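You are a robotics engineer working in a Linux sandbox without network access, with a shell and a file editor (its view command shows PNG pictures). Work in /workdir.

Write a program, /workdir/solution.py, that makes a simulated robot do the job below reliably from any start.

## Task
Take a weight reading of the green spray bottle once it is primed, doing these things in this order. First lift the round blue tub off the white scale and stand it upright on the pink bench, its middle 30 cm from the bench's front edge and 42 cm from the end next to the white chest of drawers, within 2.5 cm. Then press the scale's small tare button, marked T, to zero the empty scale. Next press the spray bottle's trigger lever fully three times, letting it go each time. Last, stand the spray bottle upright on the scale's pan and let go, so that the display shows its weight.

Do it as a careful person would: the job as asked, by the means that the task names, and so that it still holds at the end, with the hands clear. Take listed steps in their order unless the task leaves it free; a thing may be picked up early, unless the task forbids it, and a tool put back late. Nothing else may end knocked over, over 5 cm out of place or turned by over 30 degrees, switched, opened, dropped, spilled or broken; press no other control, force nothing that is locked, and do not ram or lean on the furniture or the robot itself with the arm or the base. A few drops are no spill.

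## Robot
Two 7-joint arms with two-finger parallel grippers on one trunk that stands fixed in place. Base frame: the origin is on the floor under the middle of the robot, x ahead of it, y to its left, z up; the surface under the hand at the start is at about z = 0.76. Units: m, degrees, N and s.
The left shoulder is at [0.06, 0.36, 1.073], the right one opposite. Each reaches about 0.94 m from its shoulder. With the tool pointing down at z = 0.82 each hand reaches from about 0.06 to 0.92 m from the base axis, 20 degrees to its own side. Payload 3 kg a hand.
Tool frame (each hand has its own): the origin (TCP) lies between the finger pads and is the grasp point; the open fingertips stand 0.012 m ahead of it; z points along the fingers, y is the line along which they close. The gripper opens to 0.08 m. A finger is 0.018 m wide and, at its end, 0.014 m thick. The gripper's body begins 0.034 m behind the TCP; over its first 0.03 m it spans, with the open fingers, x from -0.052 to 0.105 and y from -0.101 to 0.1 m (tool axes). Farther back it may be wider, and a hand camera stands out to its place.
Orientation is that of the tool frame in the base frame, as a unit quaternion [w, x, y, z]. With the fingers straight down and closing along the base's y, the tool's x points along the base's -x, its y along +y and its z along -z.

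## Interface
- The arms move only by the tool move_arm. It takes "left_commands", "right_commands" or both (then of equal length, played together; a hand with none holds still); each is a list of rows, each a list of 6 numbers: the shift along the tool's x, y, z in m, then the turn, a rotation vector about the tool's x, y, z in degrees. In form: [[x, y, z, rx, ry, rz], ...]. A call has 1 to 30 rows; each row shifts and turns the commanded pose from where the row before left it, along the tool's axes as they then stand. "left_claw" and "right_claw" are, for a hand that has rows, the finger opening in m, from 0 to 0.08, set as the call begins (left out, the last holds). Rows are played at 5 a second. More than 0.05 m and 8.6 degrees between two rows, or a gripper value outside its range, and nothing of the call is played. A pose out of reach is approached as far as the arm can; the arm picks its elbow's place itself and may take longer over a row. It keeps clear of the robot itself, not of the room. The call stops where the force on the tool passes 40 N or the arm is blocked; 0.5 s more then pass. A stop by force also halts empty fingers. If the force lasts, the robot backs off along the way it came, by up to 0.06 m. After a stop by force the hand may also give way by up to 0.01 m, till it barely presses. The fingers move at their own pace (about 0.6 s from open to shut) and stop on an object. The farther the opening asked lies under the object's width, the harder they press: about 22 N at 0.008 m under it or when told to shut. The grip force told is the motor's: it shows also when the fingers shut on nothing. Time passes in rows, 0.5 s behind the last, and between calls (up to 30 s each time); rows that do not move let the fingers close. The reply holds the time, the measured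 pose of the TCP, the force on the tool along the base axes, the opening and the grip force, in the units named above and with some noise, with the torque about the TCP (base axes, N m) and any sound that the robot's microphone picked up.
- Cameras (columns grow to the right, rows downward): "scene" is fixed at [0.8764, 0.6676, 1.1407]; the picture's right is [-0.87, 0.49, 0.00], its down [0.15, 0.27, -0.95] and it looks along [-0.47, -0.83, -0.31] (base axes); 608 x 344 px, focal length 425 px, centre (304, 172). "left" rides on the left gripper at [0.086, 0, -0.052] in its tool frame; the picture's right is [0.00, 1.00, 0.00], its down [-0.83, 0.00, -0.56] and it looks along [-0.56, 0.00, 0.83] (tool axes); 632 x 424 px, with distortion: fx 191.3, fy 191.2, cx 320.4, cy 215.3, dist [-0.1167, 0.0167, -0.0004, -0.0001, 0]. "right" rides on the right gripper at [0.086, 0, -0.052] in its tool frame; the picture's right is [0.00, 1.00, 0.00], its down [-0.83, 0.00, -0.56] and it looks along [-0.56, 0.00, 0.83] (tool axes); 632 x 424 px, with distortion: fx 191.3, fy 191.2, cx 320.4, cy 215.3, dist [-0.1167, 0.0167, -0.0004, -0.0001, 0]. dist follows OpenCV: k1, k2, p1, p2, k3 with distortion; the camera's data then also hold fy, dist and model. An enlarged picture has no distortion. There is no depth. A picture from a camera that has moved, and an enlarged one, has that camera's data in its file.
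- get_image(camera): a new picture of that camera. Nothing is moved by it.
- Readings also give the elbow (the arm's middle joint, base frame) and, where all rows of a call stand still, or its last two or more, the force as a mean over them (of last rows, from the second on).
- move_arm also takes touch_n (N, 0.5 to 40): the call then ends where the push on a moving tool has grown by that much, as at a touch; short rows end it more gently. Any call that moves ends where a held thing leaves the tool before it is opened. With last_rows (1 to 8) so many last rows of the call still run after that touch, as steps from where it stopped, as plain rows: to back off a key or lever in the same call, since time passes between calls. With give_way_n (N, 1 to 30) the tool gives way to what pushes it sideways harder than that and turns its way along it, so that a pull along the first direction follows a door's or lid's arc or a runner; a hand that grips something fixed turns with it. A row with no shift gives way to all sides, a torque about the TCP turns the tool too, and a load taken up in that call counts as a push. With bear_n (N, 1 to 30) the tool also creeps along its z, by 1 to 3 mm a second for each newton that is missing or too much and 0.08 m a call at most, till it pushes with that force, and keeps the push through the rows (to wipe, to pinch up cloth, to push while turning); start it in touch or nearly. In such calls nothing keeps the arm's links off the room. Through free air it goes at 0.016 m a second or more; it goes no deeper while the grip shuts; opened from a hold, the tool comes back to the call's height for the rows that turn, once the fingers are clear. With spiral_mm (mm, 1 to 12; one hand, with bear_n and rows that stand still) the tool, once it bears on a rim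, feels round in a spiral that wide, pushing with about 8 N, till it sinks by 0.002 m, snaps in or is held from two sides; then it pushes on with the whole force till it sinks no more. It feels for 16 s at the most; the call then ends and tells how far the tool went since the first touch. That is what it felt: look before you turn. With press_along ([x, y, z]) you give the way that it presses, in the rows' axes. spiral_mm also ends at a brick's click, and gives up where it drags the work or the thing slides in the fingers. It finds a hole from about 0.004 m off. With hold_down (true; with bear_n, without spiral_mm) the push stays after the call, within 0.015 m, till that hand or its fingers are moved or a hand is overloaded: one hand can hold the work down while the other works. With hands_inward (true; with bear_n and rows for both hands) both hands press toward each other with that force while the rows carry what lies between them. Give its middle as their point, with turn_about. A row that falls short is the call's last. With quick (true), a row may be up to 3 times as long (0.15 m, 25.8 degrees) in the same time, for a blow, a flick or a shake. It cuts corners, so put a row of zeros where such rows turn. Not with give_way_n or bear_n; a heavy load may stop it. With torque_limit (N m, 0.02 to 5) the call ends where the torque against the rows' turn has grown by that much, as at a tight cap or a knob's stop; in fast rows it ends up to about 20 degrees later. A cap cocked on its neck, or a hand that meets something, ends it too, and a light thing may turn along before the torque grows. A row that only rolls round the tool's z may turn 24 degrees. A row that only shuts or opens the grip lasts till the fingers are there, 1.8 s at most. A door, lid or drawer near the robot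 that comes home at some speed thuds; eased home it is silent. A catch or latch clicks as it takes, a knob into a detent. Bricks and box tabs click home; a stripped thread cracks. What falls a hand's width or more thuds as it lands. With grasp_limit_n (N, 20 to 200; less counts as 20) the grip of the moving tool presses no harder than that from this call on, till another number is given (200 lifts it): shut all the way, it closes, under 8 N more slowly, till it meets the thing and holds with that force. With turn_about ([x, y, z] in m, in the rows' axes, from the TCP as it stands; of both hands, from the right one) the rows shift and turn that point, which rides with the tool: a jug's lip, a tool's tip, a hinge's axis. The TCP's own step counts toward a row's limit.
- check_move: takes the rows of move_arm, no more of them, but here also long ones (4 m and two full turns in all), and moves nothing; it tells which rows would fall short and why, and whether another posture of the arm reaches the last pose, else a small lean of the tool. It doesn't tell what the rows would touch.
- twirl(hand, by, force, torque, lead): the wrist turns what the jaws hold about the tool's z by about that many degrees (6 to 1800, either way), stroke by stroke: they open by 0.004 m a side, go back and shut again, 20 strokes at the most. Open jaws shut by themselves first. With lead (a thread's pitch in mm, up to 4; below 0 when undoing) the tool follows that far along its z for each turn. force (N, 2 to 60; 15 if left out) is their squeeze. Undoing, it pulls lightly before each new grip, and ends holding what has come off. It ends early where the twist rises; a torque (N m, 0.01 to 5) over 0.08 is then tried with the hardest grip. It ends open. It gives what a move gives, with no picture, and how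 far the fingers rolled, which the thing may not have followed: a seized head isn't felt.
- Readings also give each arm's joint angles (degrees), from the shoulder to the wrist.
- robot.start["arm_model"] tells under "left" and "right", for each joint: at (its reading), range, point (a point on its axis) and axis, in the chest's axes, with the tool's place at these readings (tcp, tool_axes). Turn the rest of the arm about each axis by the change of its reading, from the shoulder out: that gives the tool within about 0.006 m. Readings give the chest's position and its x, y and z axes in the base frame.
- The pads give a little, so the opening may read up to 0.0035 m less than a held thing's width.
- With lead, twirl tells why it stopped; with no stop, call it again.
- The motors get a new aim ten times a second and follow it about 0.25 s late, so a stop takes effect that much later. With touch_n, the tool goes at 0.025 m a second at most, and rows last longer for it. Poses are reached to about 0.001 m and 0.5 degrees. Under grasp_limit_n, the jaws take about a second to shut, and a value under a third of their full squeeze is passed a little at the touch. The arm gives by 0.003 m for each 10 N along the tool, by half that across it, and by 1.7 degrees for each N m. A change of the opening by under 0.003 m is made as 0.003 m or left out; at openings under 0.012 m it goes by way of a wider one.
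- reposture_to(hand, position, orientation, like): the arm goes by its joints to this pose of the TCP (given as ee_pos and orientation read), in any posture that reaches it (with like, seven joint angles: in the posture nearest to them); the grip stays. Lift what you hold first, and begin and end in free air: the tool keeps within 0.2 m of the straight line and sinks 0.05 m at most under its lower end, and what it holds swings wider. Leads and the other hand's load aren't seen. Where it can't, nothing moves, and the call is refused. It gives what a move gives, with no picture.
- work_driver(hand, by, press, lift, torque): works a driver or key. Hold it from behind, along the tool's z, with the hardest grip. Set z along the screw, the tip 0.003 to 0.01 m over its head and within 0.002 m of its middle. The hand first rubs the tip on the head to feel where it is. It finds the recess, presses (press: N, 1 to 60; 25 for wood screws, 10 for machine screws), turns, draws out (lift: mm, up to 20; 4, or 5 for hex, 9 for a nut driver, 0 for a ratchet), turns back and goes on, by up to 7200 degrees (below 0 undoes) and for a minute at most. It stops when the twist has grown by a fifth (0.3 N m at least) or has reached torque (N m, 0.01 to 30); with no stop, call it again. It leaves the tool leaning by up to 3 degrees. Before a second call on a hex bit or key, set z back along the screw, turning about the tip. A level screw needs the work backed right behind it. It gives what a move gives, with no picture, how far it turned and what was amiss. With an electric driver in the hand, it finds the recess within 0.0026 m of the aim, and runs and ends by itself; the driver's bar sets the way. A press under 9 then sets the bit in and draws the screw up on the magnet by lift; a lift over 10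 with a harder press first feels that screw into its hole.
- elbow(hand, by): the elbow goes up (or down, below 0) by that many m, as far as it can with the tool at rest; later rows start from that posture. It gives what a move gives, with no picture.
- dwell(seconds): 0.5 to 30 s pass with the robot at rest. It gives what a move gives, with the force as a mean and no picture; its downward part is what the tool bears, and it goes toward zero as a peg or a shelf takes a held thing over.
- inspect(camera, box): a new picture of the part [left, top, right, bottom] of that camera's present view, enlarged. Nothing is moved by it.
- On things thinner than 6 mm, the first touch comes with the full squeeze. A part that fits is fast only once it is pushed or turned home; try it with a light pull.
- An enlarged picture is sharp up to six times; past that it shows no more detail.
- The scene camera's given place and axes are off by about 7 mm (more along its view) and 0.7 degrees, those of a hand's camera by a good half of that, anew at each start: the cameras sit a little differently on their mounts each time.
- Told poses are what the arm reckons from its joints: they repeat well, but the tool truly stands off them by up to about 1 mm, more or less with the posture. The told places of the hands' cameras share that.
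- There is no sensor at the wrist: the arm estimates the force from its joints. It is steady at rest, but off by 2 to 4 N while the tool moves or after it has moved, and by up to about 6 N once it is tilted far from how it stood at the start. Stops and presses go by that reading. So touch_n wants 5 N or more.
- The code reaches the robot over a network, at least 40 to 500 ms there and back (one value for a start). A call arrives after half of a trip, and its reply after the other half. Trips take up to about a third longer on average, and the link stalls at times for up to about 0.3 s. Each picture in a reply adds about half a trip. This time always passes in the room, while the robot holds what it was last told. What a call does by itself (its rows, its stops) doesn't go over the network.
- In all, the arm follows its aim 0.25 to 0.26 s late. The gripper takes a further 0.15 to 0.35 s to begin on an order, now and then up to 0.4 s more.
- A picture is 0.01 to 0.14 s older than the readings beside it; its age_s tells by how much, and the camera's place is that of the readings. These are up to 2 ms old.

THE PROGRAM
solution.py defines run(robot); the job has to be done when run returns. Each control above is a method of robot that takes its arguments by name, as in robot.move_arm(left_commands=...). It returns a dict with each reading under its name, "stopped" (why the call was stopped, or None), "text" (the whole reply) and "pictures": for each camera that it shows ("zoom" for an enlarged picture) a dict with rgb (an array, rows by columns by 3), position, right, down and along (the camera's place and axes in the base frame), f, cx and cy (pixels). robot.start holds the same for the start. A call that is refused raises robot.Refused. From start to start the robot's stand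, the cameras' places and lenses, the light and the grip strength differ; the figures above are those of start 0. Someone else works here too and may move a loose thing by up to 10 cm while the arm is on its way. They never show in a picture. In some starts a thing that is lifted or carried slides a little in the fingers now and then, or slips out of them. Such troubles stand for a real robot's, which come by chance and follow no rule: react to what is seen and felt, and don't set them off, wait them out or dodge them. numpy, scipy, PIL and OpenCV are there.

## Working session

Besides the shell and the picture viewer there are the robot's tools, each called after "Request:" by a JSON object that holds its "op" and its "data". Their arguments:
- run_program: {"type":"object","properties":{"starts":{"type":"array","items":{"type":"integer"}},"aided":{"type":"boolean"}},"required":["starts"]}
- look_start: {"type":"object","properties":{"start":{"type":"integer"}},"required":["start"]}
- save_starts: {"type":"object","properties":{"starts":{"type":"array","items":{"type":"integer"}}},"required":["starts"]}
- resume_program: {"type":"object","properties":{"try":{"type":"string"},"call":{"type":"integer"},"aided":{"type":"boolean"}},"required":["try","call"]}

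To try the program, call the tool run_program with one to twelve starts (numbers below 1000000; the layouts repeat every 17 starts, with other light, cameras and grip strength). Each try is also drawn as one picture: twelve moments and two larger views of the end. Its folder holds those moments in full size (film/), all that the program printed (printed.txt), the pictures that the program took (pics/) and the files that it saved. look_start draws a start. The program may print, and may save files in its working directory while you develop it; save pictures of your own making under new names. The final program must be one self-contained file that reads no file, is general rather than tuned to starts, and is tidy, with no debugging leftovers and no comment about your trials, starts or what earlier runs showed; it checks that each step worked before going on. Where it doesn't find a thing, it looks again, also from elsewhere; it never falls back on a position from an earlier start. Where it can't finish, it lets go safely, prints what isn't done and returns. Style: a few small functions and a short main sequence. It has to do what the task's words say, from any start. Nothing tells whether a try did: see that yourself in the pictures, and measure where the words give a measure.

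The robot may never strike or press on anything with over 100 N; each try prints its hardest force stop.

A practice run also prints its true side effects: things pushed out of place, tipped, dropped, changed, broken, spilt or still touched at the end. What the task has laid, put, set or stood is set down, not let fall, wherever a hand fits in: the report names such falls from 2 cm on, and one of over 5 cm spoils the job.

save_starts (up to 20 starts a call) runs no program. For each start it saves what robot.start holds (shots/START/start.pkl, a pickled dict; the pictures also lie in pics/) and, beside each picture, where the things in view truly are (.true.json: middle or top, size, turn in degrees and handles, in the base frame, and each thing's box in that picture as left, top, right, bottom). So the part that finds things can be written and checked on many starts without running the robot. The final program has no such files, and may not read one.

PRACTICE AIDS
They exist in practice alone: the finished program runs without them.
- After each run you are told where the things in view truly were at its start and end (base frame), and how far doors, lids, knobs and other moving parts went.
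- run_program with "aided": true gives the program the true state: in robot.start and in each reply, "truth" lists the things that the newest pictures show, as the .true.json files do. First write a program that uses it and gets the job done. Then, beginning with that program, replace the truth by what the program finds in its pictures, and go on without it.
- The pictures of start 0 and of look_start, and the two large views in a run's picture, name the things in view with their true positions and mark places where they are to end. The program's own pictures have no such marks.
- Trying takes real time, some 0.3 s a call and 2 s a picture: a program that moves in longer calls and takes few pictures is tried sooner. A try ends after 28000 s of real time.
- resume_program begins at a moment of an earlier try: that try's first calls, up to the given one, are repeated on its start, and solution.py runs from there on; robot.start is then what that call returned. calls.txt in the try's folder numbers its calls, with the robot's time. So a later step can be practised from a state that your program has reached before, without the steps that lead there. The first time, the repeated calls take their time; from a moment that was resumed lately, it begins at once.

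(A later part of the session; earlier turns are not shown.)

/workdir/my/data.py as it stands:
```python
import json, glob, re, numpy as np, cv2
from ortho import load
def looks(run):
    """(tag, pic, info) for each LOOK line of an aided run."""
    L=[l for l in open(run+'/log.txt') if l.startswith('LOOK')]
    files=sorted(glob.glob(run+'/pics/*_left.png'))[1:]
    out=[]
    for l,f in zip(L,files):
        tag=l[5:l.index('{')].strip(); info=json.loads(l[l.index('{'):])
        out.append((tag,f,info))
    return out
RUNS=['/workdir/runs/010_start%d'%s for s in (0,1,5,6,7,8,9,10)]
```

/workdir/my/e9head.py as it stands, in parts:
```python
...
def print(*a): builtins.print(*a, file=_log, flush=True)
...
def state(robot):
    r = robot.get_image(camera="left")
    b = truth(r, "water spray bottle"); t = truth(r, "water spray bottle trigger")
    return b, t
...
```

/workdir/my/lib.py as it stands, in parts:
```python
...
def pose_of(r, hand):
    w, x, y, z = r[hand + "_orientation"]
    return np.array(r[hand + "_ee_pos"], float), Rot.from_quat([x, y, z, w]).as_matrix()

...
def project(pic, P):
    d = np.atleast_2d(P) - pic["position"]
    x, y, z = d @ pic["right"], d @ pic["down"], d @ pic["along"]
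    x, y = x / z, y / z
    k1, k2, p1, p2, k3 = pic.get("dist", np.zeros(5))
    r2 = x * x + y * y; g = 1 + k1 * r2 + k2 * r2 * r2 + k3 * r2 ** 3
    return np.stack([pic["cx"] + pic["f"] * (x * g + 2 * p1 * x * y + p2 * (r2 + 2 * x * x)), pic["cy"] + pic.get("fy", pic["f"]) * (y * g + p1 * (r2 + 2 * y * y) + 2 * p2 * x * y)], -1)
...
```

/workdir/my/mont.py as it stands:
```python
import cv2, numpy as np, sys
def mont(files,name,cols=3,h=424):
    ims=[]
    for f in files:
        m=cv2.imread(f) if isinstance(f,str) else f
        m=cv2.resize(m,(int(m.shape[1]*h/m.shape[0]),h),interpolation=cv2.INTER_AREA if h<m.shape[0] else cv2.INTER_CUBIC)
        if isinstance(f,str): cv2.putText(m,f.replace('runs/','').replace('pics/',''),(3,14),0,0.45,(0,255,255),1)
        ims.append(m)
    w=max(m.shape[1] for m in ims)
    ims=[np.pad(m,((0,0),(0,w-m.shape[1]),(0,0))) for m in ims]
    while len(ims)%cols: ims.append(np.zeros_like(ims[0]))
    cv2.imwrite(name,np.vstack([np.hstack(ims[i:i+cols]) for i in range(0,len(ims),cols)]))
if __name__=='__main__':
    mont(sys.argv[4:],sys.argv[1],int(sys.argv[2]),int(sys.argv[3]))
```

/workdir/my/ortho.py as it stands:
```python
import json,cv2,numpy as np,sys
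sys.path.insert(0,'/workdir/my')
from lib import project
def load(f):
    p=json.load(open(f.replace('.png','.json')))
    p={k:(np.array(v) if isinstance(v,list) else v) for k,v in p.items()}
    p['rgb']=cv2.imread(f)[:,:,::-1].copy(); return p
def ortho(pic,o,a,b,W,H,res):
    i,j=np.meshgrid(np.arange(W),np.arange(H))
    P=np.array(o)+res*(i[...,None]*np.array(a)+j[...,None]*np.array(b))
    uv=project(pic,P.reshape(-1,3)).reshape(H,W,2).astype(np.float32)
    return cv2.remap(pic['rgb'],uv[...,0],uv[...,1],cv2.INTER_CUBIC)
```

View /workdir/my/m.png

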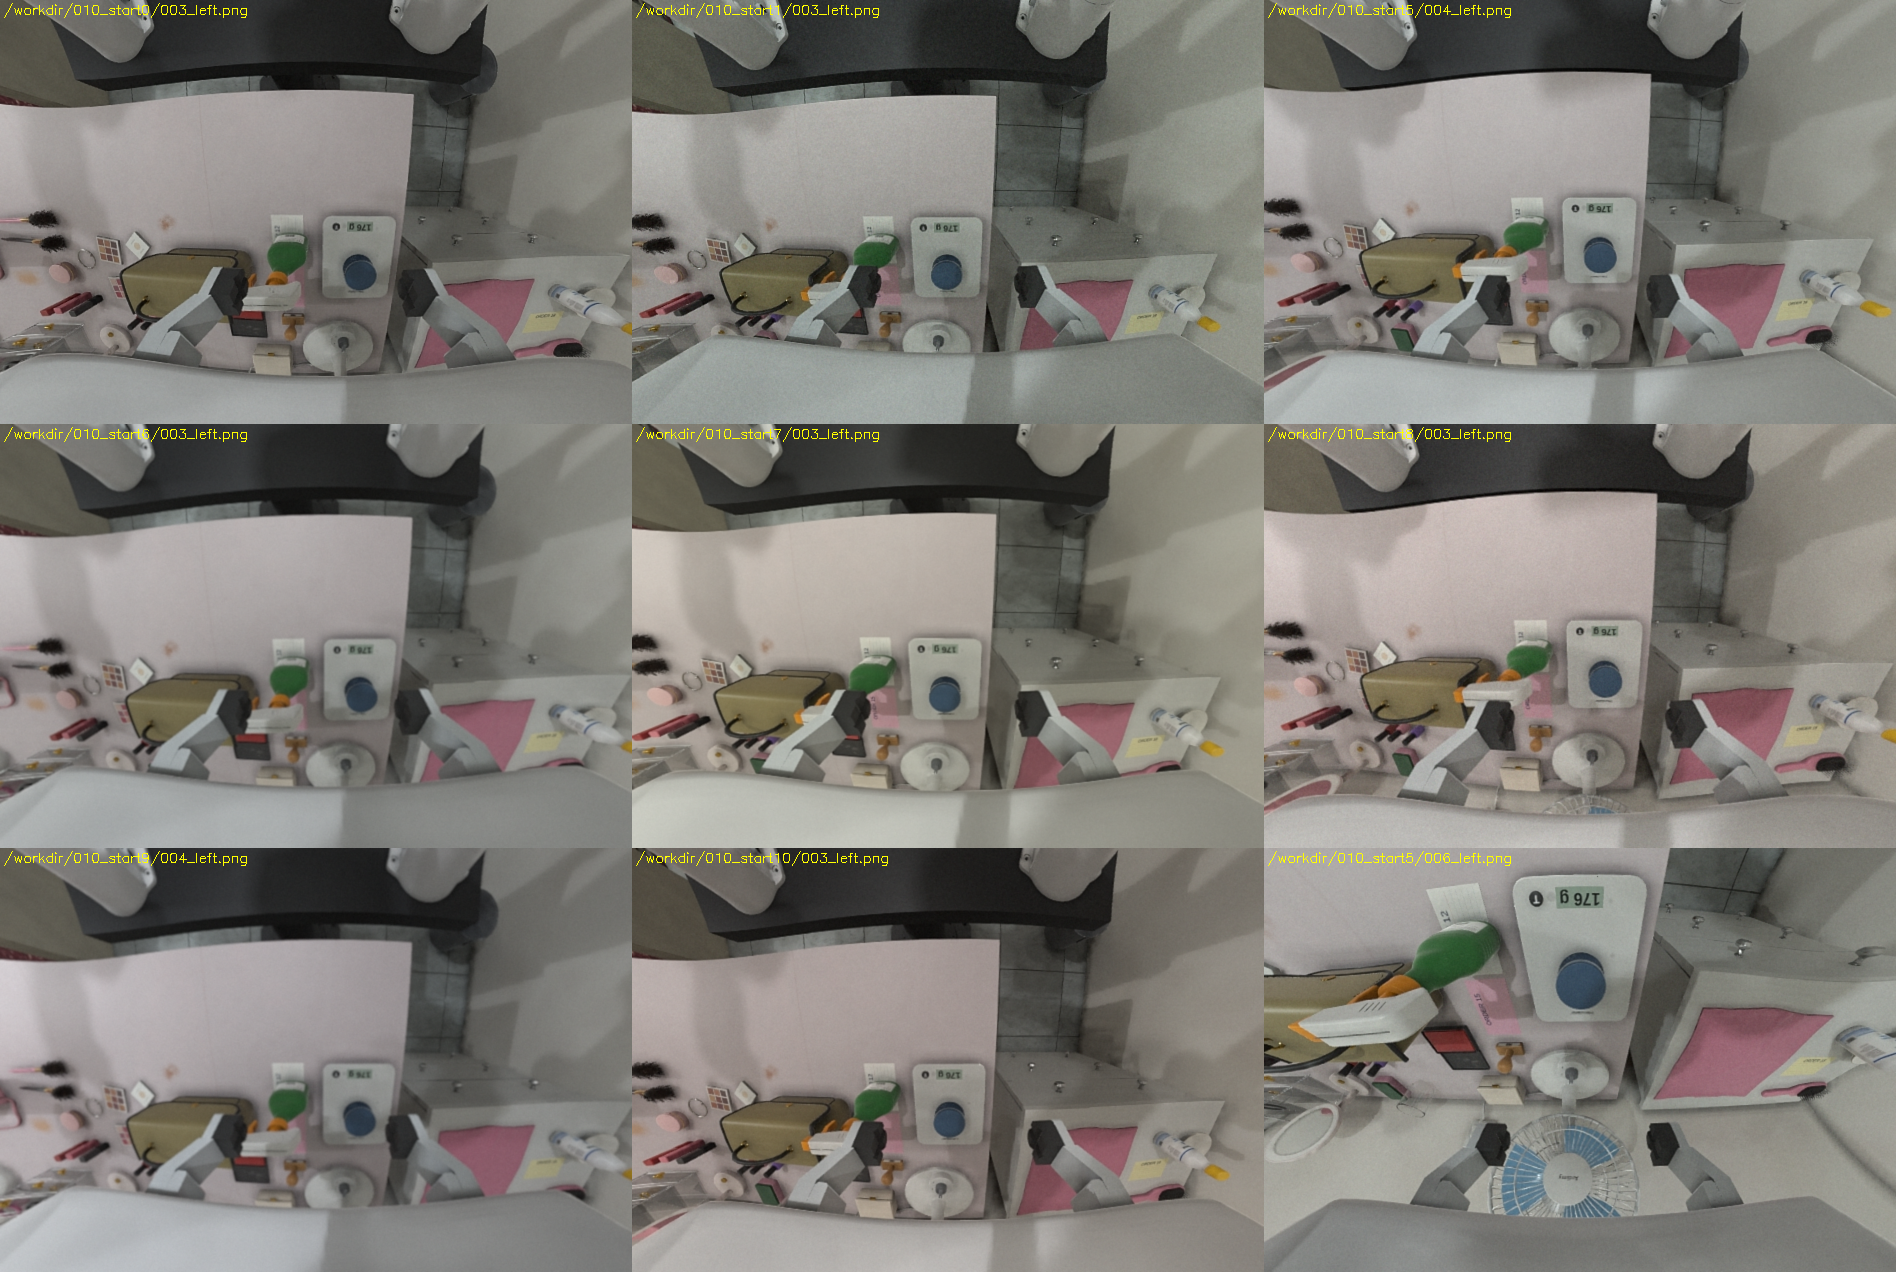

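```bash
cd /workdir/my && python3 - <<'EOF'
from data import *
from lib import project
import pickle
np.set_printoptions(precision=2,suppress=True,linewidth=200)
for s in range(17):
    p=pickle.load(open('/workdir/shots/%d/start.pkl'%s,'rb')); c=p['pictures']['left']
    print(s,c['f'],c.get('fy'),c['cx'],c['cy'],c.get('dist'),c.get('model'),c['rgb'].shape,p['left_ee_pos'],p['right_ee_pos'], np.median(c['rgb'][400:,150:480].reshape(-1,3),0))
print(type(c['position']), type(c['dist']), c.keys())
for r in RUNS:
    L=looks(r); 
    sc=np.array(L[0][2]['things']['kitchen scale']['centre']); o=sc-[0.61,0.21,0.769]
    out=[]
    for k,pts in ((0,dict(bench=[0.35,0.1,0.76],bench2=[0.45,0.25,0.76],bench3=[0.3,-0.2,0.76],scale=[0.56,0.27,0.778],tub=[0.628,0.21,0.823],green=[0.548,0.05,0.85])),(14,dict(collar=[0.553,0.05,0.932],noz=[0.56,-0.003,0.975],green=[0.548,0.05,0.85],bag=[0.6,-0.15,0.86]))):
        if k: k=[i for i,l in enumerate(L) if l[0]=='before'][0]
        pic=load(L[k][1]); w=np.median(pic['rgb'][400:,150:480].reshape(-1,3),0)
        for n,P in pts.items():
            u,v=project(pic,np.array(P)+o)[0].round().astype(int)
            c=pic['rgb'][v-2:v+3,u-2:u+3].reshape(-1,3).mean(0)/w
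            out.append('%s %.2f %.2f %.2f'%(n,np.log(c[0]/c[1]),np.log(c[2]/c[1]),c.max()))
    print(' | '.join(out))
EOF
```

```text
0 191.3 191.2 320.4 215.3 [-0.12  0.02 -0.   -0.    0.  ] radial (424, 632, 3) [0.5069, 0.2758, 1.0706] [0.6505, -0.1803, 1.0827] [107. 106. 102.]
1 191.3 191.2 320.4 215.3 [-0.12  0.02 -0.   -0.    0.  ] radial (424, 632, 3) [0.5219, 0.2248, 1.1023] [0.51, -0.2565, 1.1026] [90. 92. 87.]
2 191.3 191.2 320.4 215.3 [-0.12  0.02 -0.   -0.    0.  ] radial (424, 632, 3) [0.6355, 0.2713, 1.0622] [0.5584, -0.1257, 1.1002] [104. 102. 102.]
3 191.3 191.2 320.4 215.3 [-0.12  0.02 -0.   -0.    0.  ] radial (424, 632, 3) [0.5035, 0.3045, 1.0971] [0.5171, -0.0957, 1.1249] [103.  97.  92.]
4 191.3 191.2 320.4 215.3 [-0.12  0.02 -0.   -0.    0.  ] radial (424, 632, 3) [0.5342, 0.1798, 1.0899] [0.5783, -0.3141, 1.0973] [136. 127. 116.]
5 191.3 191.2 320.4 215.3 [-0.12  0.02 -0.   -0.    0.  ] radial (424, 632, 3) [0.5714, 0.3635, 1.0925] [0.6195, -0.1618, 1.1027] [125. 126. 120.]
6 191.3 191.2 320.4 215.3 [-0.12  0.02 -0.   -0.    0.  ] radial (424, 632, 3) [0.5393, 0.3134, 1.0774] [0.6368, -0.1709, 1.0249] [109. 110. 106.]
7 191.3 191.2 320.4 215.3 [-0.12  0.02 -0.   -0.    0.  ] radial (424, 632, 3) [0.6598, 0.204, 1.1163] [0.5681, -0.2002, 1.0924] [126. 124. 114.]
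8 191.3 191.2 320.4 215.3 [-0.12  0.02 -0.   -0.    0.  ] radial (424, 632, 3) [0.5439, 0.3008, 1.0978] [0.5063, -0.1602, 1.0731] [131. 127. 121.]
9 191.3 191.2 320.4 215.3 [-0.12  0.02 -0.   -0.    0.  ] radial (424, 632, 3) [0.435, 0.3125, 1.0503] [0.5608, -0.1725, 1.0608] [107. 106. 104.]
10 191.3 191.2 320.4 215.3 [-0.12  0.02 -0.   -0.    0.  ] radial (424, 632, 3) [0.6093, 0.2776, 1.0339] [0.563, -0.3068, 1.1073] [109. 104.  98.]
11 191.3 191.2 320.4 215.3 [-0.12  0.02 -0.   -0.    0.  ] radial (424, 632, 3) [0.6223, 0.2604, 1.0377] [0.5913, -0.2227, 1.0906] [125. 133. 134.]
12 191.3 191.2 320.4 215.3 [-0.12  0.02 -0.   -0.    0.  ] radial (424, 632, 3) [0.6001, 0.2914, 1.1147] [0.5572, -0.2942, 1.126] [94. 96. 92.]
13 191.3 191.2 320.4 215.3 [-0.12  0.02 -0.   -0.    0.  ] radial (424, 632, 3) [0.6095, 0.2824, 1.0543] [0.5867, -0.1421, 1.0862] [117. 115. 110.]
14 191.3 191.2 320.4 215.3 [-0.12  0.02 -0.   -0.    0.  ] radial (424, 632, 3) [0.5804, 0.2935, 1.038] [0.6285, -0.2997, 1.028] [123. 117. 114.]
15 191.3 191.2 320.4 215.3 [-0.12  0.02 -0.   -0.    0.  ] radial (424, 632, 3) [0.5218, 0.279, 1.0679] [0.6382, -0.1693, 1.1092] [134. 126. 118.]
16 191.3 191.2 320.4 215.3 [-0.12  0.02 -0.   -0.    0.  ] radial (424, 632, 3) [0.5059, 0.2393, 1.08] [0.6537, -0.2352, 1.0557] [113. 115. 112.]
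<class 'numpy.ndarray'> <class 'numpy.ndarray'> dict_keys(['position', 'right', 'down', 'along', 'f', 'cx', 'cy', 'fy', 'dist', 'model', 'age_s', 'rgb'])
bench 0.05 -0.00 1.01 | bench2 0.07 -0.01 0.89 | bench3 0.06 -0.00 1.08 | scale 0.01 -0.04 0.86 | tub -0.24 0.19 0.40 | green -0.62 -0.60 0.47 | collar 0.48 -1.20 0.78 | noz 0.44 -0.92 0.73 | green -0.67 -0.63 0.42 | bag 0.12 -0.35 0.51
bench 0.06 -0.01 1.08 | bench2 0.06 0.00 1.01 | bench3 0.07 0.00 1.11 | scale 0.02 -0.03 0.91 | tub -0.27 0.23 0.51 | green -0.58 -0.58 0.51 | collar 0.50 -1.31 0.88 | noz 0.23 -0.30 0.82 | green -0.67 -0.61 0.43 | bag 0.11 -0.34 0.54
bench 0.05 -0.00 1.03 | bench2 0.06 -0.01 0.96 | bench3 0.06 -0.00 1.05 | scale 0.01 -0.03 0.92 | tub -0.26 0.22 0.50 | green -0.45 -0.45 0.52 | collar 0.49 -1.30 0.84 | noz 0.13 -0.15 0.76 | green -0.65 -0.62 0.44 | bag 0.12 -0.32 0.50
bench 0.05 -0.00 1.05 | bench2 0.06 -0.01 0.93 | bench3 0.06 -0.00 1.12 | scale 0.01 -0.03 0.89 | tub -0.25 0.20 0.43 | green -0.61 -0.58 0.50 | collar 0.40 -1.04 0.68 | noz 0.38 -0.65 0.76 | green -0.63 -0.61 0.42 | bag 0.10 -0.33 0.52
bench 0.05 -0.01 1.00 | bench2 0.06 -0.01 0.94 | bench3 0.06 -0.00 1.06 | scale 0.01 -0.04 0.87 | tub -0.27 0.21 0.50 | green -0.61 -0.60 0.49 | collar 0.31 -1.02 0.60 | noz 0.05 -0.06 0.62 | green -0.63 -0.62 0.44 | bag 0.11 -0.33 0.50
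bench 0.05 -0.00 1.05 | bench2 0.06 -0.01 0.98 | bench3 0.06 -0.00 1.10 | scale -0.00 -0.03 0.93 | tub -0.25 0.22 0.51 | green -0.52 -0.52 0.52 | collar 0.49 -1.16 0.76 | noz 0.50 -1.34 0.65 | green -0.65 -0.60 0.45 | bag 0.11 -0.33 0.50
bench 0.05 -0.00 1.04 | bench2 0.07 -0.00 0.91 | bench3 0.06 -0.00 1.14 | scale 0.01 -0.03 0.89 | tub -0.24 0.19 0.43 | green -0.57 -0.55 0.50 | collar 0.49 -1.25 0.83 | noz 0.37 -0.56 0.77 | green -0.64 -0.61 0.41 | bag 0.11 -0.33 0.47
bench 0.05 -0.01 0.94 | bench2 0.06 -0.01 0.89 | bench3 0.06 0.00 0.97 | scale 0.01 -0.04 0.82 | tub -0.27 0.22 0.49 | green -0.57 -0.58 0.47 | collar 0.50 -1.23 0.70 | noz 0.51 -1.46 0.73 | green -0.62 -0.60 0.40 | bag 0.10 -0.33 0.46
```

```bash
cd /workdir/my && cat > padcal.py <<'EOF'
from data import *
from lib import *
import pickle
np.set_printoptions(precision=2,suppress=True,linewidth=200)
def pads(pics):
    lum=[]
    for c in pics:
        K=np.array([[c['f'],0,c['cx']],[0,c['fy'],c['cy']],[0,0,1]])
        rgb=c['rgb'].astype(np.float32); w=np.median(rgb[400:,150:480],axis=(0,1))
        lum.append(cv2.undistort((rgb/w).mean(2),K,np.array(c['dist'],float)))
    return np.max(lum,0) if len(lum)>1 else lum[0]
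tiles=[]
for r in RUNS:
    L=looks(r)
    for k in (1,2):
        g=pads([load(L[k][1])])
        tiles.append(np.hstack([g[255:345,190:270],g[255:345,370:450]]))
im=np.vstack([np.hstack(tiles[i:i+4]) for i in range(0,16,4)])
cv2.imwrite('m.png',cv2.resize(np.clip(im*170,0,255).astype(np.uint8),None,fx=3,fy=3,interpolation=cv2.INTER_NEAREST))
print(tiles[0][35,15:65]); print(tiles[0][35,95:145])
EOF
python3 padcal.py
```

```text
[0.84 0.49 0.28 0.3  0.3  0.29 0.28 0.29 0.3  0.3  0.29 0.28 0.28 0.28 0.28 0.28 0.28 0.27 0.27 0.27 0.29 0.3  0.29 0.31 0.34 0.33 0.3  0.29 0.25 0.22 0.2  0.19 0.17 0.2  0.2  0.23 0.31 0.34 0.34
 0.34 0.63 1.   1.14 1.1  1.03 1.06 1.12 1.07 1.18 1.23]
[1.12 1.12 1.13 1.13 1.13 1.11 1.1  1.11 1.12 1.12 1.12 1.11 1.11 1.12 1.06 0.65 0.31 0.31 0.31 0.29 0.25 0.21 0.19 0.19 0.2  0.21 0.24 0.24 0.28 0.38 0.36 0.3  0.29 0.28 0.28 0.28 0.27 0.27 0.28
 0.27 0.27 0.27 0.28 0.27 0.27 0.27 0.26 0.27 0.28 0.29]
```

View /workdir/my/m.png

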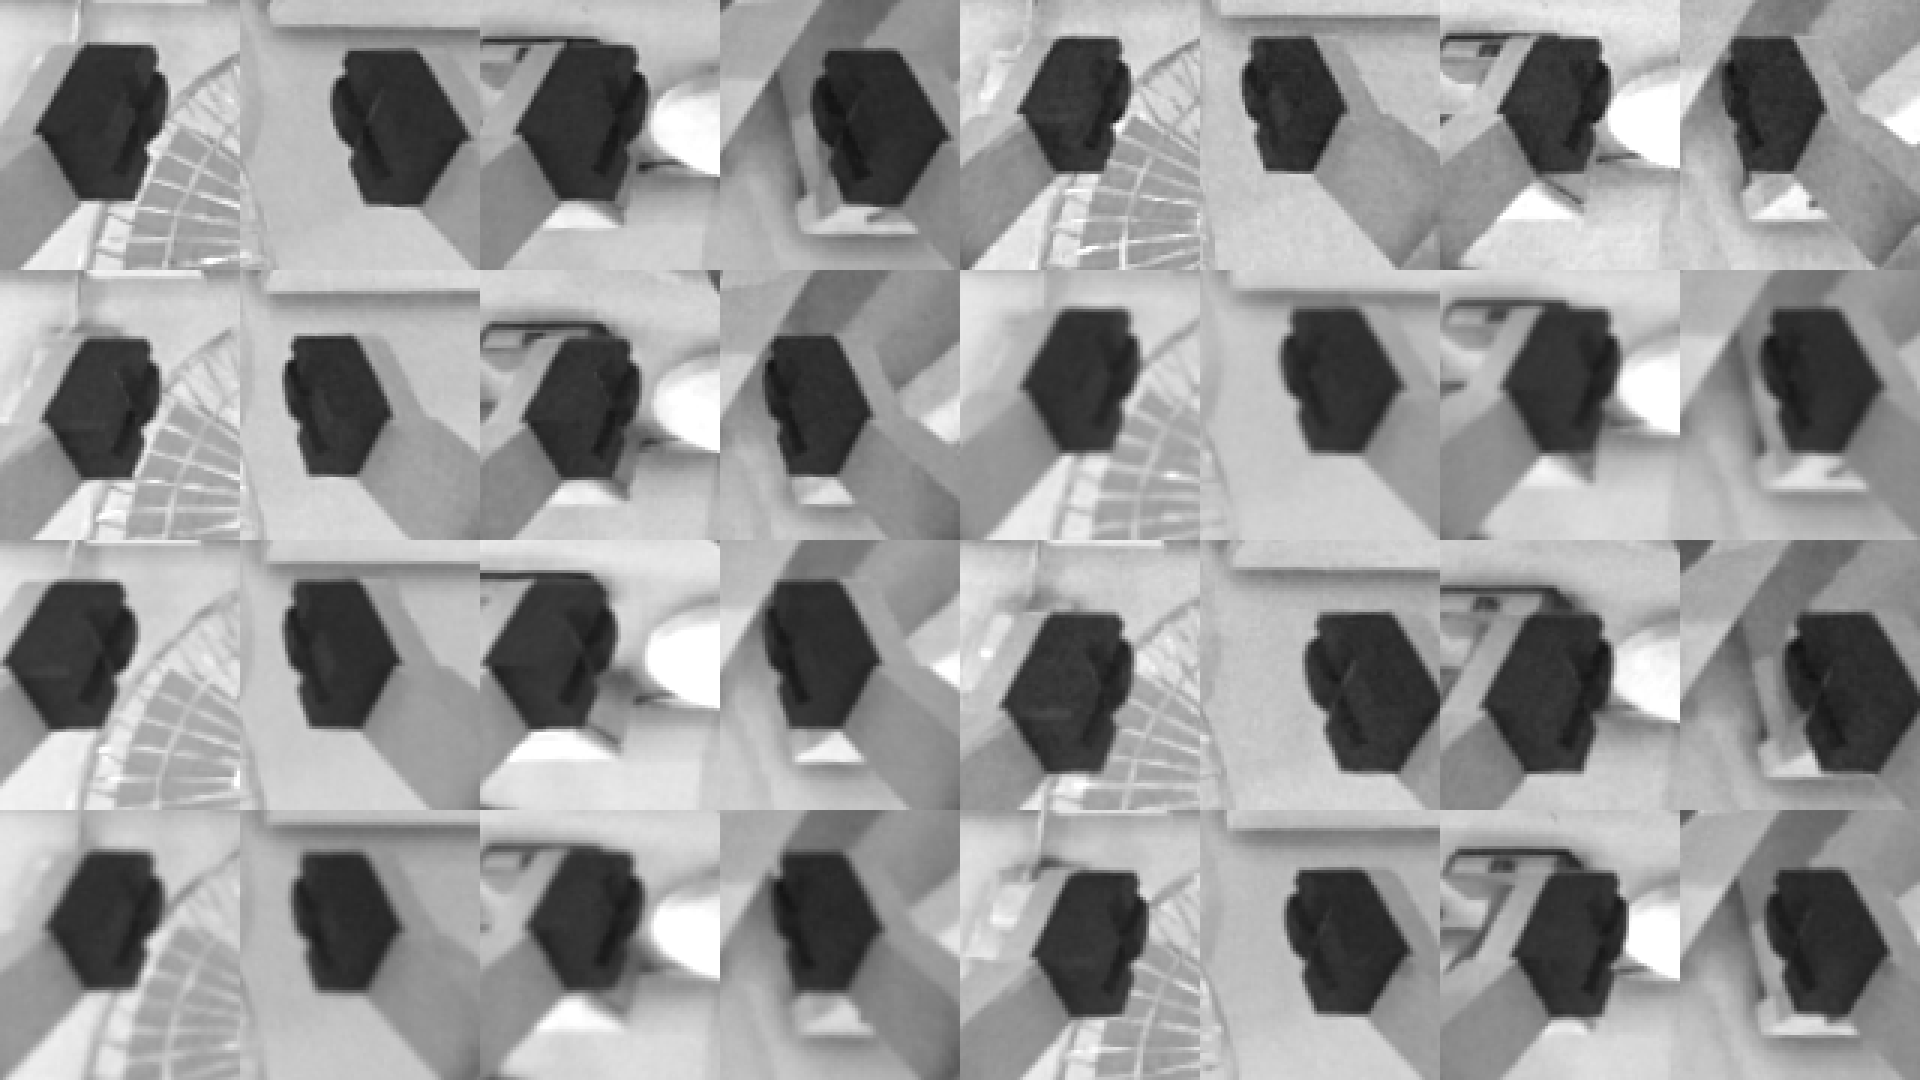

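```bash
cd /workdir/my && cat > padcal.py <<'EOF'
from data import *
from lib import *
import pickle
np.set_printoptions(precision=2,suppress=True,linewidth=200)
def pads(pics):
    lum=[]
    for c in pics:
        K=np.array([[c['f'],0,c['cx']],[0,c['fy'],c['cy']],[0,0,1]])
        rgb=c['rgb'].astype(np.float32); w=np.median(rgb[400:,150:480],axis=(0,1))
        lum.append(cv2.undistort((rgb/w).mean(2),K,np.array(c['dist'],float)))
    g=np.max(lum,0)
    m=cv2.morphologyEx((g<0.5).astype(np.uint8),cv2.MORPH_OPEN,np.ones((5,5),np.uint8))
    n,lab,st,ce=cv2.connectedComponentsWithStats(m)
    out=[]
    for u in (226,415):
        i=1+np.argmin(np.linalg.norm(ce[1:]-[u,295],axis=1)); out+= [*ce[i],st[i,4]]
    return np.array(out)
if __name__=='__main__':
    for r in RUNS:
        L=looks(r); print(r[-7:],pads([load(L[1][1])]),pads([load(L[0][1]),load(L[1][1])]),pads([load(L[0][1]),load(r+'/pics/000_left.png')]))
    X=[]
    for s in range(17):
        p=pickle.load(open('/workdir/shots/%d/start.pkl'%s,'rb'))
        X+=[pads([p['pictures'][h]]) for h in ('left','right')]
    X=np.array(X); ok=(abs(X[:,2]/X[:,5]-1)<0.12); print(ok.sum()); X=X[ok]
    print(X.mean(0),X.std(0)); 
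    c=p['pictures']['left']; P,R=pose_of(p,'left'); np.set_printoptions(precision=4)
    print(R.T@(c['position']-P),R.T@c['right'],R.T@c['down'],R.T@c['along'])
    du=(X[:,3]-X[:,0]).mean()/2/191.3; dv=((X[:,1]+X[:,4]).mean()/2-215.3)/191.2
    ray=R.T@c['along']+du*R.T@c['right']+dv*R.T@c['down']
    for y in (0.044,0.045,0.046): print(R.T@(c['position']-P)+ray*y/ray[1])
EOF
python3 padcal.py
```

```text
_start0 [ 224.78  294.44 1597.    421.37  296.3  1660.  ] [ 224.78  294.44 1597.    421.34  296.33 1656.  ] [ 224.98  294.51 1610.    421.06  296.37 1666.  ]
_start1 [ 228.96  288.85 1177.    399.99  288.71 1126.  ] [ 228.96  288.85 1177.    399.88  288.71 1118.  ] [ 228.92  288.82 1150.    399.86  288.62 1112.  ]
_start5 [ 224.67  300.   1286.    401.14  298.87 1209.  ] [ 224.67  300.   1286.    401.    298.93 1197.  ] [ 224.92  300.26 1285.    400.81  299.1  1216.  ]
_start6 [ 230.93  290.86 1284.    415.62  290.65 1359.  ] [ 230.93  290.86 1284.    415.61  290.66 1358.  ] [ 230.85  290.85 1285.    415.36  290.57 1379.  ]
_start7 [ 214.42  292.06 1501.    402.31  291.84 1344.  ] [ 214.42  292.06 1501.    402.29  291.85 1342.  ] [ 214.53  292.14 1486.    402.04  291.83 1375.  ]
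_start8 [ 226.85  304.92 1626.    426.57  304.77 1724.  ] [ 226.85  304.92 1626.    426.55  304.78 1722.  ] [ 226.88  304.98 1637.    426.27  304.49 1760.  ]
_start9 [ 225.51  290.65 1223.    404.05  291.15 1207.  ] [ 225.51  290.65 1223.    404.    291.21 1201.  ] [ 225.7   290.86 1216.    403.81  291.04 1200.  ]
start10 [ 234.16  298.47 1320.    417.5   297.74 1411.  ] [ 234.16  298.47 1320.    417.38  297.72 1403.  ] [ 234.2   298.77 1335.    417.25  297.76 1416.  ]
28
[ 226.7   296.5  1374.89  410.09  296.48 1378.18] [  7.07   6.04 230.06   8.86   6.1  241.51]
[ 0.0865  0.0002 -0.0524] [-0.0021  1.      0.0006] [-0.8267 -0.0015 -0.5626] [-0.5626 -0.0016  0.8267]
[0.0022 0.0442 0.0018]
[0.0002 0.0452 0.003 ]
[-0.0017  0.0462  0.0043]
```

```bash
cd /workdir/my && cat > vis0.py <<'EOF'
import numpy as np, cv2
from scipy.spatial.transform import Rotation as Rot
def ramp(x, low, high): return np.clip(2 * (x - low) / (high - low) - 1, -1, 1).astype(np.float32)
class View:
    def __init__(s, pic, mount=np.zeros(3)):
        s.K = np.array([[pic["f"], 0, pic["cx"]], [0, pic["fy"], pic["cy"]], [0, 0, 1]])
        s.axes = np.array([pic["right"], pic["down"], pic["along"]])
        s.place = pic["position"] + mount @ s.axes
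        rgb = pic["rgb"].astype(np.float32)
        s.rgb = cv2.undistort(rgb / np.median(rgb[400:, 150:480], axis=(0, 1)), s.K, np.array(pic["dist"], float))
    def pixels(s, P):
        q = (P - s.place) @ (s.K @ s.axes).T
        return q[..., :2] / np.maximum(q[..., 2:], 0.005)
def mount_of(view):
    m = cv2.morphologyEx((view.rgb.mean(2) < 0.5).astype(np.uint8), cv2.MORPH_OPEN, np.ones((5, 5), np.uint8))
    n, lab, st, ce = cv2.connectedComponentsWithStats(m)
    a, b = [np.linalg.solve(view.K, [*ce[1 + np.argmin(np.linalg.norm(ce[1:] - [u, 295], axis=1))], 1]) for u in (226, 415)]
    return np.array([0, 0.0400, 0.0943]) - (a + b) / 2 * 0.0904 / (b[0] - a[0])
EOF
python3 - <<'EOF'
from data import *
from vis0 import *
np.set_printoptions(precision=1,suppress=True,linewidth=200)
tiles=[]
for r in RUNS:
    L=looks(r); m=mount_of(View(load(L[1][1]))); print(r[-7:],m*1000)
    if r[-1] in '57':
      for tag in ('before','nearer'):
        t,f,info=[l for l in L if l[0]==tag][0]
        v=View(load(f),m); b=info['things']['water spray bottle']; ax=np.array(b['centre'])+[0,0.0083,0]; ax[2]=0.76
        res=0.00025; i,j=np.meshgrid(np.arange(480),np.arange(1000))
        P=ax+np.stack([0*i,0.05-i*res,0.24-j*res],-1)
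        uv=v.pixels(P).astype(np.float32); im=np.clip(cv2.remap(v.rgb,uv[...,0],uv[...,1],cv2.INTER_CUBIC)*200,0,255).astype(np.uint8)[:,:,::-1].copy()
        for k in range(0,480,40): cv2.line(im,(k,0),(k,999),(255,255,0) if k==200 else (90,90,90),1); cv2.putText(im,str((k-200)//4),(k+2,12),0,0.4,(0,0,255))
        for k in range(0,1000,40): cv2.line(im,(0,k),(479,k),(90,90,90),1); cv2.putText(im,str(240-k//4),(2,k-2),0,0.4,(0,0,255))
        tiles.append(im)
cv2.imwrite('m.png',np.hstack(tiles))
EOF
```

```text
_start0 [-1.2  3.2  6.3]
_start1 [ 3.1  1.1 -6.8]
_start5 [ 3.8 -3.1 -3.7]
_start6 [-1.4  3.   0.7]
_start7 [5.8 3.1 2.3]
_start8 [-2.9 -0.6  7.7]
_start9 [ 2.8  1.7 -2.6]
start10 [-2.7 -0.9 -0. ]
```

View /workdir/my/m.png

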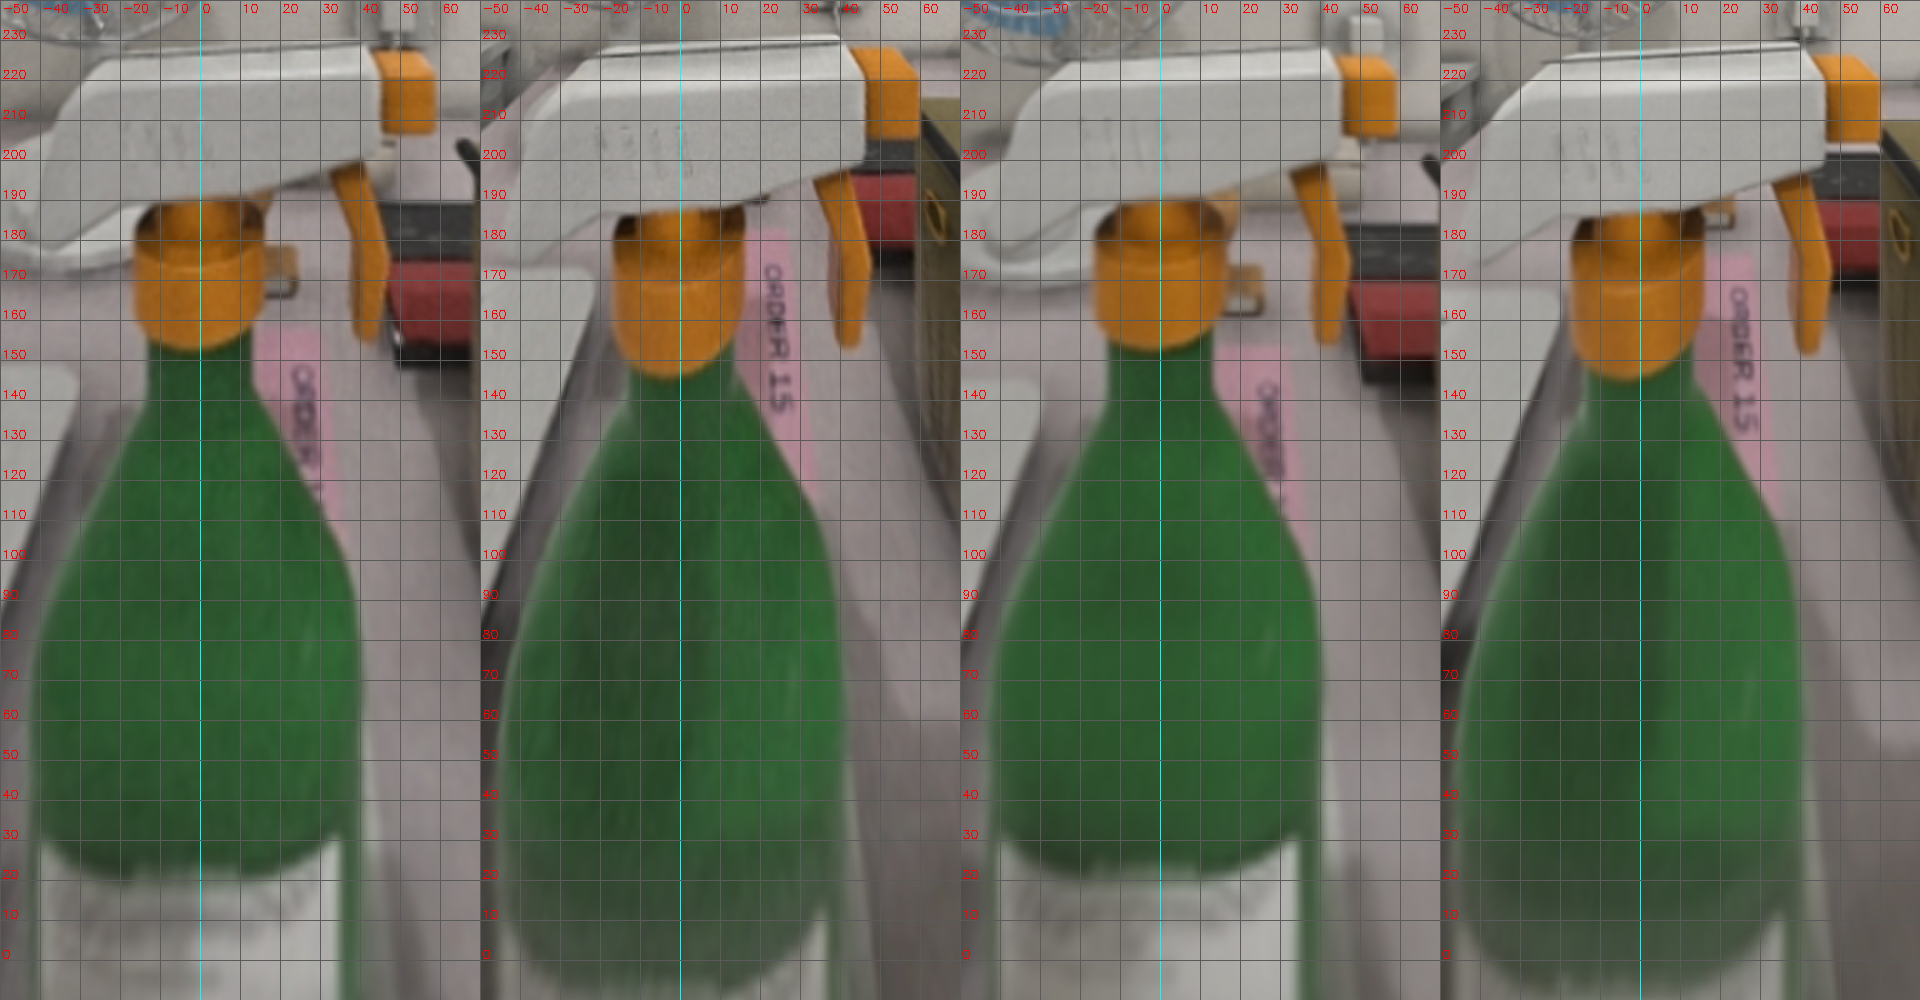

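```bash
cd /workdir/my && cat > vis.py <<'EOF'
import itertools

import cv2
import numpy as np
from scipy.spatial.transform import Rotation

BENCH_Z = 0.76
UP = np.array([0.0, 0.0, 1.0])


def box(x, y, z):
    return np.array(list(itertools.product(x, y, z)), float)


def rings(*levels):
    """Points of level ellipses, each given as (height, radius along x, radius along y)."""
    a = np.linspace(0, 2 * np.pi, 24, endpoint=False)
    return np.array([[rx * np.cos(t), ry * np.sin(t), z] for z, rx, ry in levels for t in a])


TUB = [("blue", rings((0.0, 0.036, 0.036), (0.045, 0.036, 0.036)))]
BOTTLE = [
    ("any", rings((0.0, 0.041, 0.026), (0.06, 0.041, 0.026))),
    ("green", rings((0.062, 0.041, 0.026), (0.09, 0.038, 0.024), (0.135, 0.0135, 0.0135))),
    ("green", rings((0.135, 0.0135, 0.0135), (0.163, 0.0135, 0.0135))),
    ("orange", rings((0.163, 0.0168, 0.0168), (0.183, 0.0168, 0.0168))),
    ("orange", np.vstack([box((0.033, 0.039), (-0.007, 0.007), [0.2]), box((0.039, 0.045), (-0.007, 0.007), [0.175]),
                          box((0.038, 0.042), (-0.007, 0.007), [0.158])])),
    ("any", np.vstack([box((-0.02, 0.043), (-0.013, 0.013), (0.197, 0.224)), box([-0.04], (-0.013, 0.013), (0.185, 0.2))])),
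    ("orange", box((0.044, 0.057), (-0.008, 0.008), (0.209, 0.223))),
]
SCALE = [("white", box((-0.11, 0.11), (-0.085, 0.085), [0.018])),
         ("black", rings((0.021, 0.011, 0.011)) + [-0.086, -0.055, 0])]
BENCH_CORNER = [("pink", box((0, 0.12), (0, -0.6), [0])), ("pink", box((0.12, 0.3), (0, -0.05), [0])),
                ("not pink", box((-0.03, 0), (0, -0.6), [0])), ("not pink", box((0, 0.3), (0, 0.03), [0]))]
COLOURS = ["any", "blue", "green", "orange", "white", "black", "pink", "not pink"]


def ramp(x, middle, width):
    return np.clip((x - middle) / width, -1, 1)


def colour_scores(rgb):
    r, g, b = cv2.GaussianBlur(rgb, (0, 0), 0.7).transpose(2, 0, 1) + 0.02
    pink = np.minimum(ramp((r + b) / g - 2, 0.02, 0.025), ramp(g, 0.45, 0.1))
    grey = ramp(-np.maximum(abs(r - g), abs(b - g)) / g, -0.1, 0.03)
    return np.array([0 * r, ramp(1 - r / b, 0.13, 0.08), ramp(1 - np.maximum(r, b) / g, 0.14, 0.1),
                     ramp(np.minimum(1 - g / r, 1 - b / g), 0.22, 0.1),
                     np.minimum(np.minimum(-pink, grey), ramp(g, 0.45, 0.1)), ramp(-g, -0.55, 0.2), pink, -pink])


def placed(points, pose):
    x, y, z, yaw = pose
    c, s = np.cos(np.radians(yaw)), np.sin(np.radians(yaw))
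    return points @ [[c, s, 0], [-s, c, 0], [0, 0, 1]] + [x, y, z]


class View:
    def __init__(self, picture, mount, tcp, axes, opening):
        self.lens = np.array([[picture["f"], 0, picture["cx"]], [0, picture["fy"], picture["cy"]], [0, 0, 1]])
        self.axes = np.array([picture["right"], picture["down"], picture["along"]])
        self.place = picture["position"] + mount @ self.axes
        rgb = picture["rgb"].astype(np.float32)
        white = np.median(rgb[400:, 150:480], axis=(0, 1))
        self.rgb = cv2.undistort(rgb / white, self.lens, np.array(picture["dist"], float))
        hand = np.zeros(rgb.shape[:2], np.uint8)
        self.paint(hand, tcp + box((-0.03, 0.031), (-0.11, 0.11), (-0.06, -0.032)) @ axes.T, 1)
        finger = np.vstack([box((-0.01, 0.01), (0, 0.016), (-0.012, 0.013)), box((-0.013, 0.013), (0.015, 0.045), [-0.035])])
        for side in (1, -1):
            self.paint(hand, tcp + (finger + [0, opening / 2, 0]) * [1, side, 1] @ axes.T, 1)
        self.hand = hand
        self.scores = colour_scores(self.rgb) * (hand == 0)

    def paint(self, image, points, value):
        q = (points - self.place) @ (self.lens @ self.axes).T
        outline = cv2.convexHull(np.int32(16 * q[:, :2] / np.maximum(q[:, 2:], 0.005)))
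        cv2.fillConvexPoly(image, outline, value, shift=4)

    def point(self, pixel, z):
        ray = np.linalg.solve(self.lens @ self.axes, [*pixel, 1])
        return self.place + ray * (z - self.place[2]) / ray[2]

    def draw(self, model, pose):
        image = np.zeros(self.rgb.shape[:2], np.uint8)
        parts = [(placed(points, pose), COLOURS.index(colour)) for colour, points in model]
        for points, colour in sorted(parts, key=lambda part: part[0][:, 2].mean()):
            self.paint(image, points, colour)
        return image

    def match(self, model, pose):
        image = self.draw(model, pose).ravel()
        inside = np.flatnonzero(image)
        return self.scores.reshape(len(COLOURS), -1)[image[inside], inside]

    def fit(self, model, pose, steps):
        pose, best = np.array(pose, float), self.match(model, pose).sum()
        free = np.diag(steps)[np.flatnonzero(steps)]
        moves = [np.dot(signs, free) for signs in itertools.product((0, 1, -1), repeat=len(free)) if any(signs)]
        for size in (1, 1 / 2, 1 / 4, 1 / 8, 1 / 16):
            for _ in range(12):
                tried = [self.match(model, pose + size * move).sum() for move in moves]
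                if max(tried) <= best:
                    break
                pose, best = pose + size * moves[np.argmax(tried)], max(tried)
        return pose

    def blobs(self, colour, z):
        mask = cv2.morphologyEx(np.uint8(self.scores[COLOURS.index(colour)] > 0), cv2.MORPH_OPEN, np.ones((3, 3)))
        _, _, stats, middles = cv2.connectedComponentsWithStats(mask)
        largest = 1 + np.argsort(-stats[1:, cv2.CC_STAT_AREA])[:4]
        return [self.point(middles[i], z) for i in largest if stats[i, cv2.CC_STAT_AREA] > 100]
EOF
cat > vt.py <<'EOF'
from data import *
from vis import *
import vis0, time
from mont import mont
np.set_printoptions(precision=1,suppress=True,linewidth=200)
def view_of(f,info,m):
    p,q,w=info['pose']; R=Rotation.from_quat([*q[1:],q[0]]).as_matrix()
    return View(load(f),m,np.array(p),R,w)
def mount(L): return vis0.mount_of(vis0.View(load(L[1][1])))
def true_bottle(info):
    b=info['things']['water spray bottle']; a=np.radians(b['yaw']); c=np.array(b['centre'])+0.0083*np.array([np.cos(a),np.sin(a),0])
    return np.array([c[0],c[1],b['foot_top_z'][0],b['yaw']-180])
def true_tub(info):
    b=info['things']['hair mask tub']; return np.array([*b['centre'][:2],b['foot_top_z'][0],0])
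def true_scale(info):
    b=info['things']['kitchen scale']; return np.array([*b['centre'][:2],0.76,b['yaw']+90])
def overlay(v,items):
    im=np.clip(v.rgb*190,0,255).astype(np.uint8)[:,:,::-1].copy()
    for lab,col in [(v.hand,(255,255,0))]+[(v.draw(m,p),(0,0,255)) for m,p in items]:
        e=cv2.morphologyEx(lab,cv2.MORPH_GRADIENT,np.ones((2,2)))>0; im[e]=col
    return im
if __name__=='__main__':
    L=looks(RUNS[2]); m=mount(L); T=[]
    for t,f,info in L:
        if t in ('survey','near tub','carry2','scale','button','before','press 0','above','round'):
            v=view_of(f,info,m); o=true_scale(L[0][2])
            T.append(overlay(v,[(BOTTLE,true_bottle(info)),(TUB,true_tub(info)),(SCALE,true_scale(info))]+([(BENCH_CORNER,o+[-0.38,0.11,0,0])] if t=='survey' else [])))
    mont(T,'m.png',3,424)
EOF
python3 vt.py
```

```text
(no output)
```

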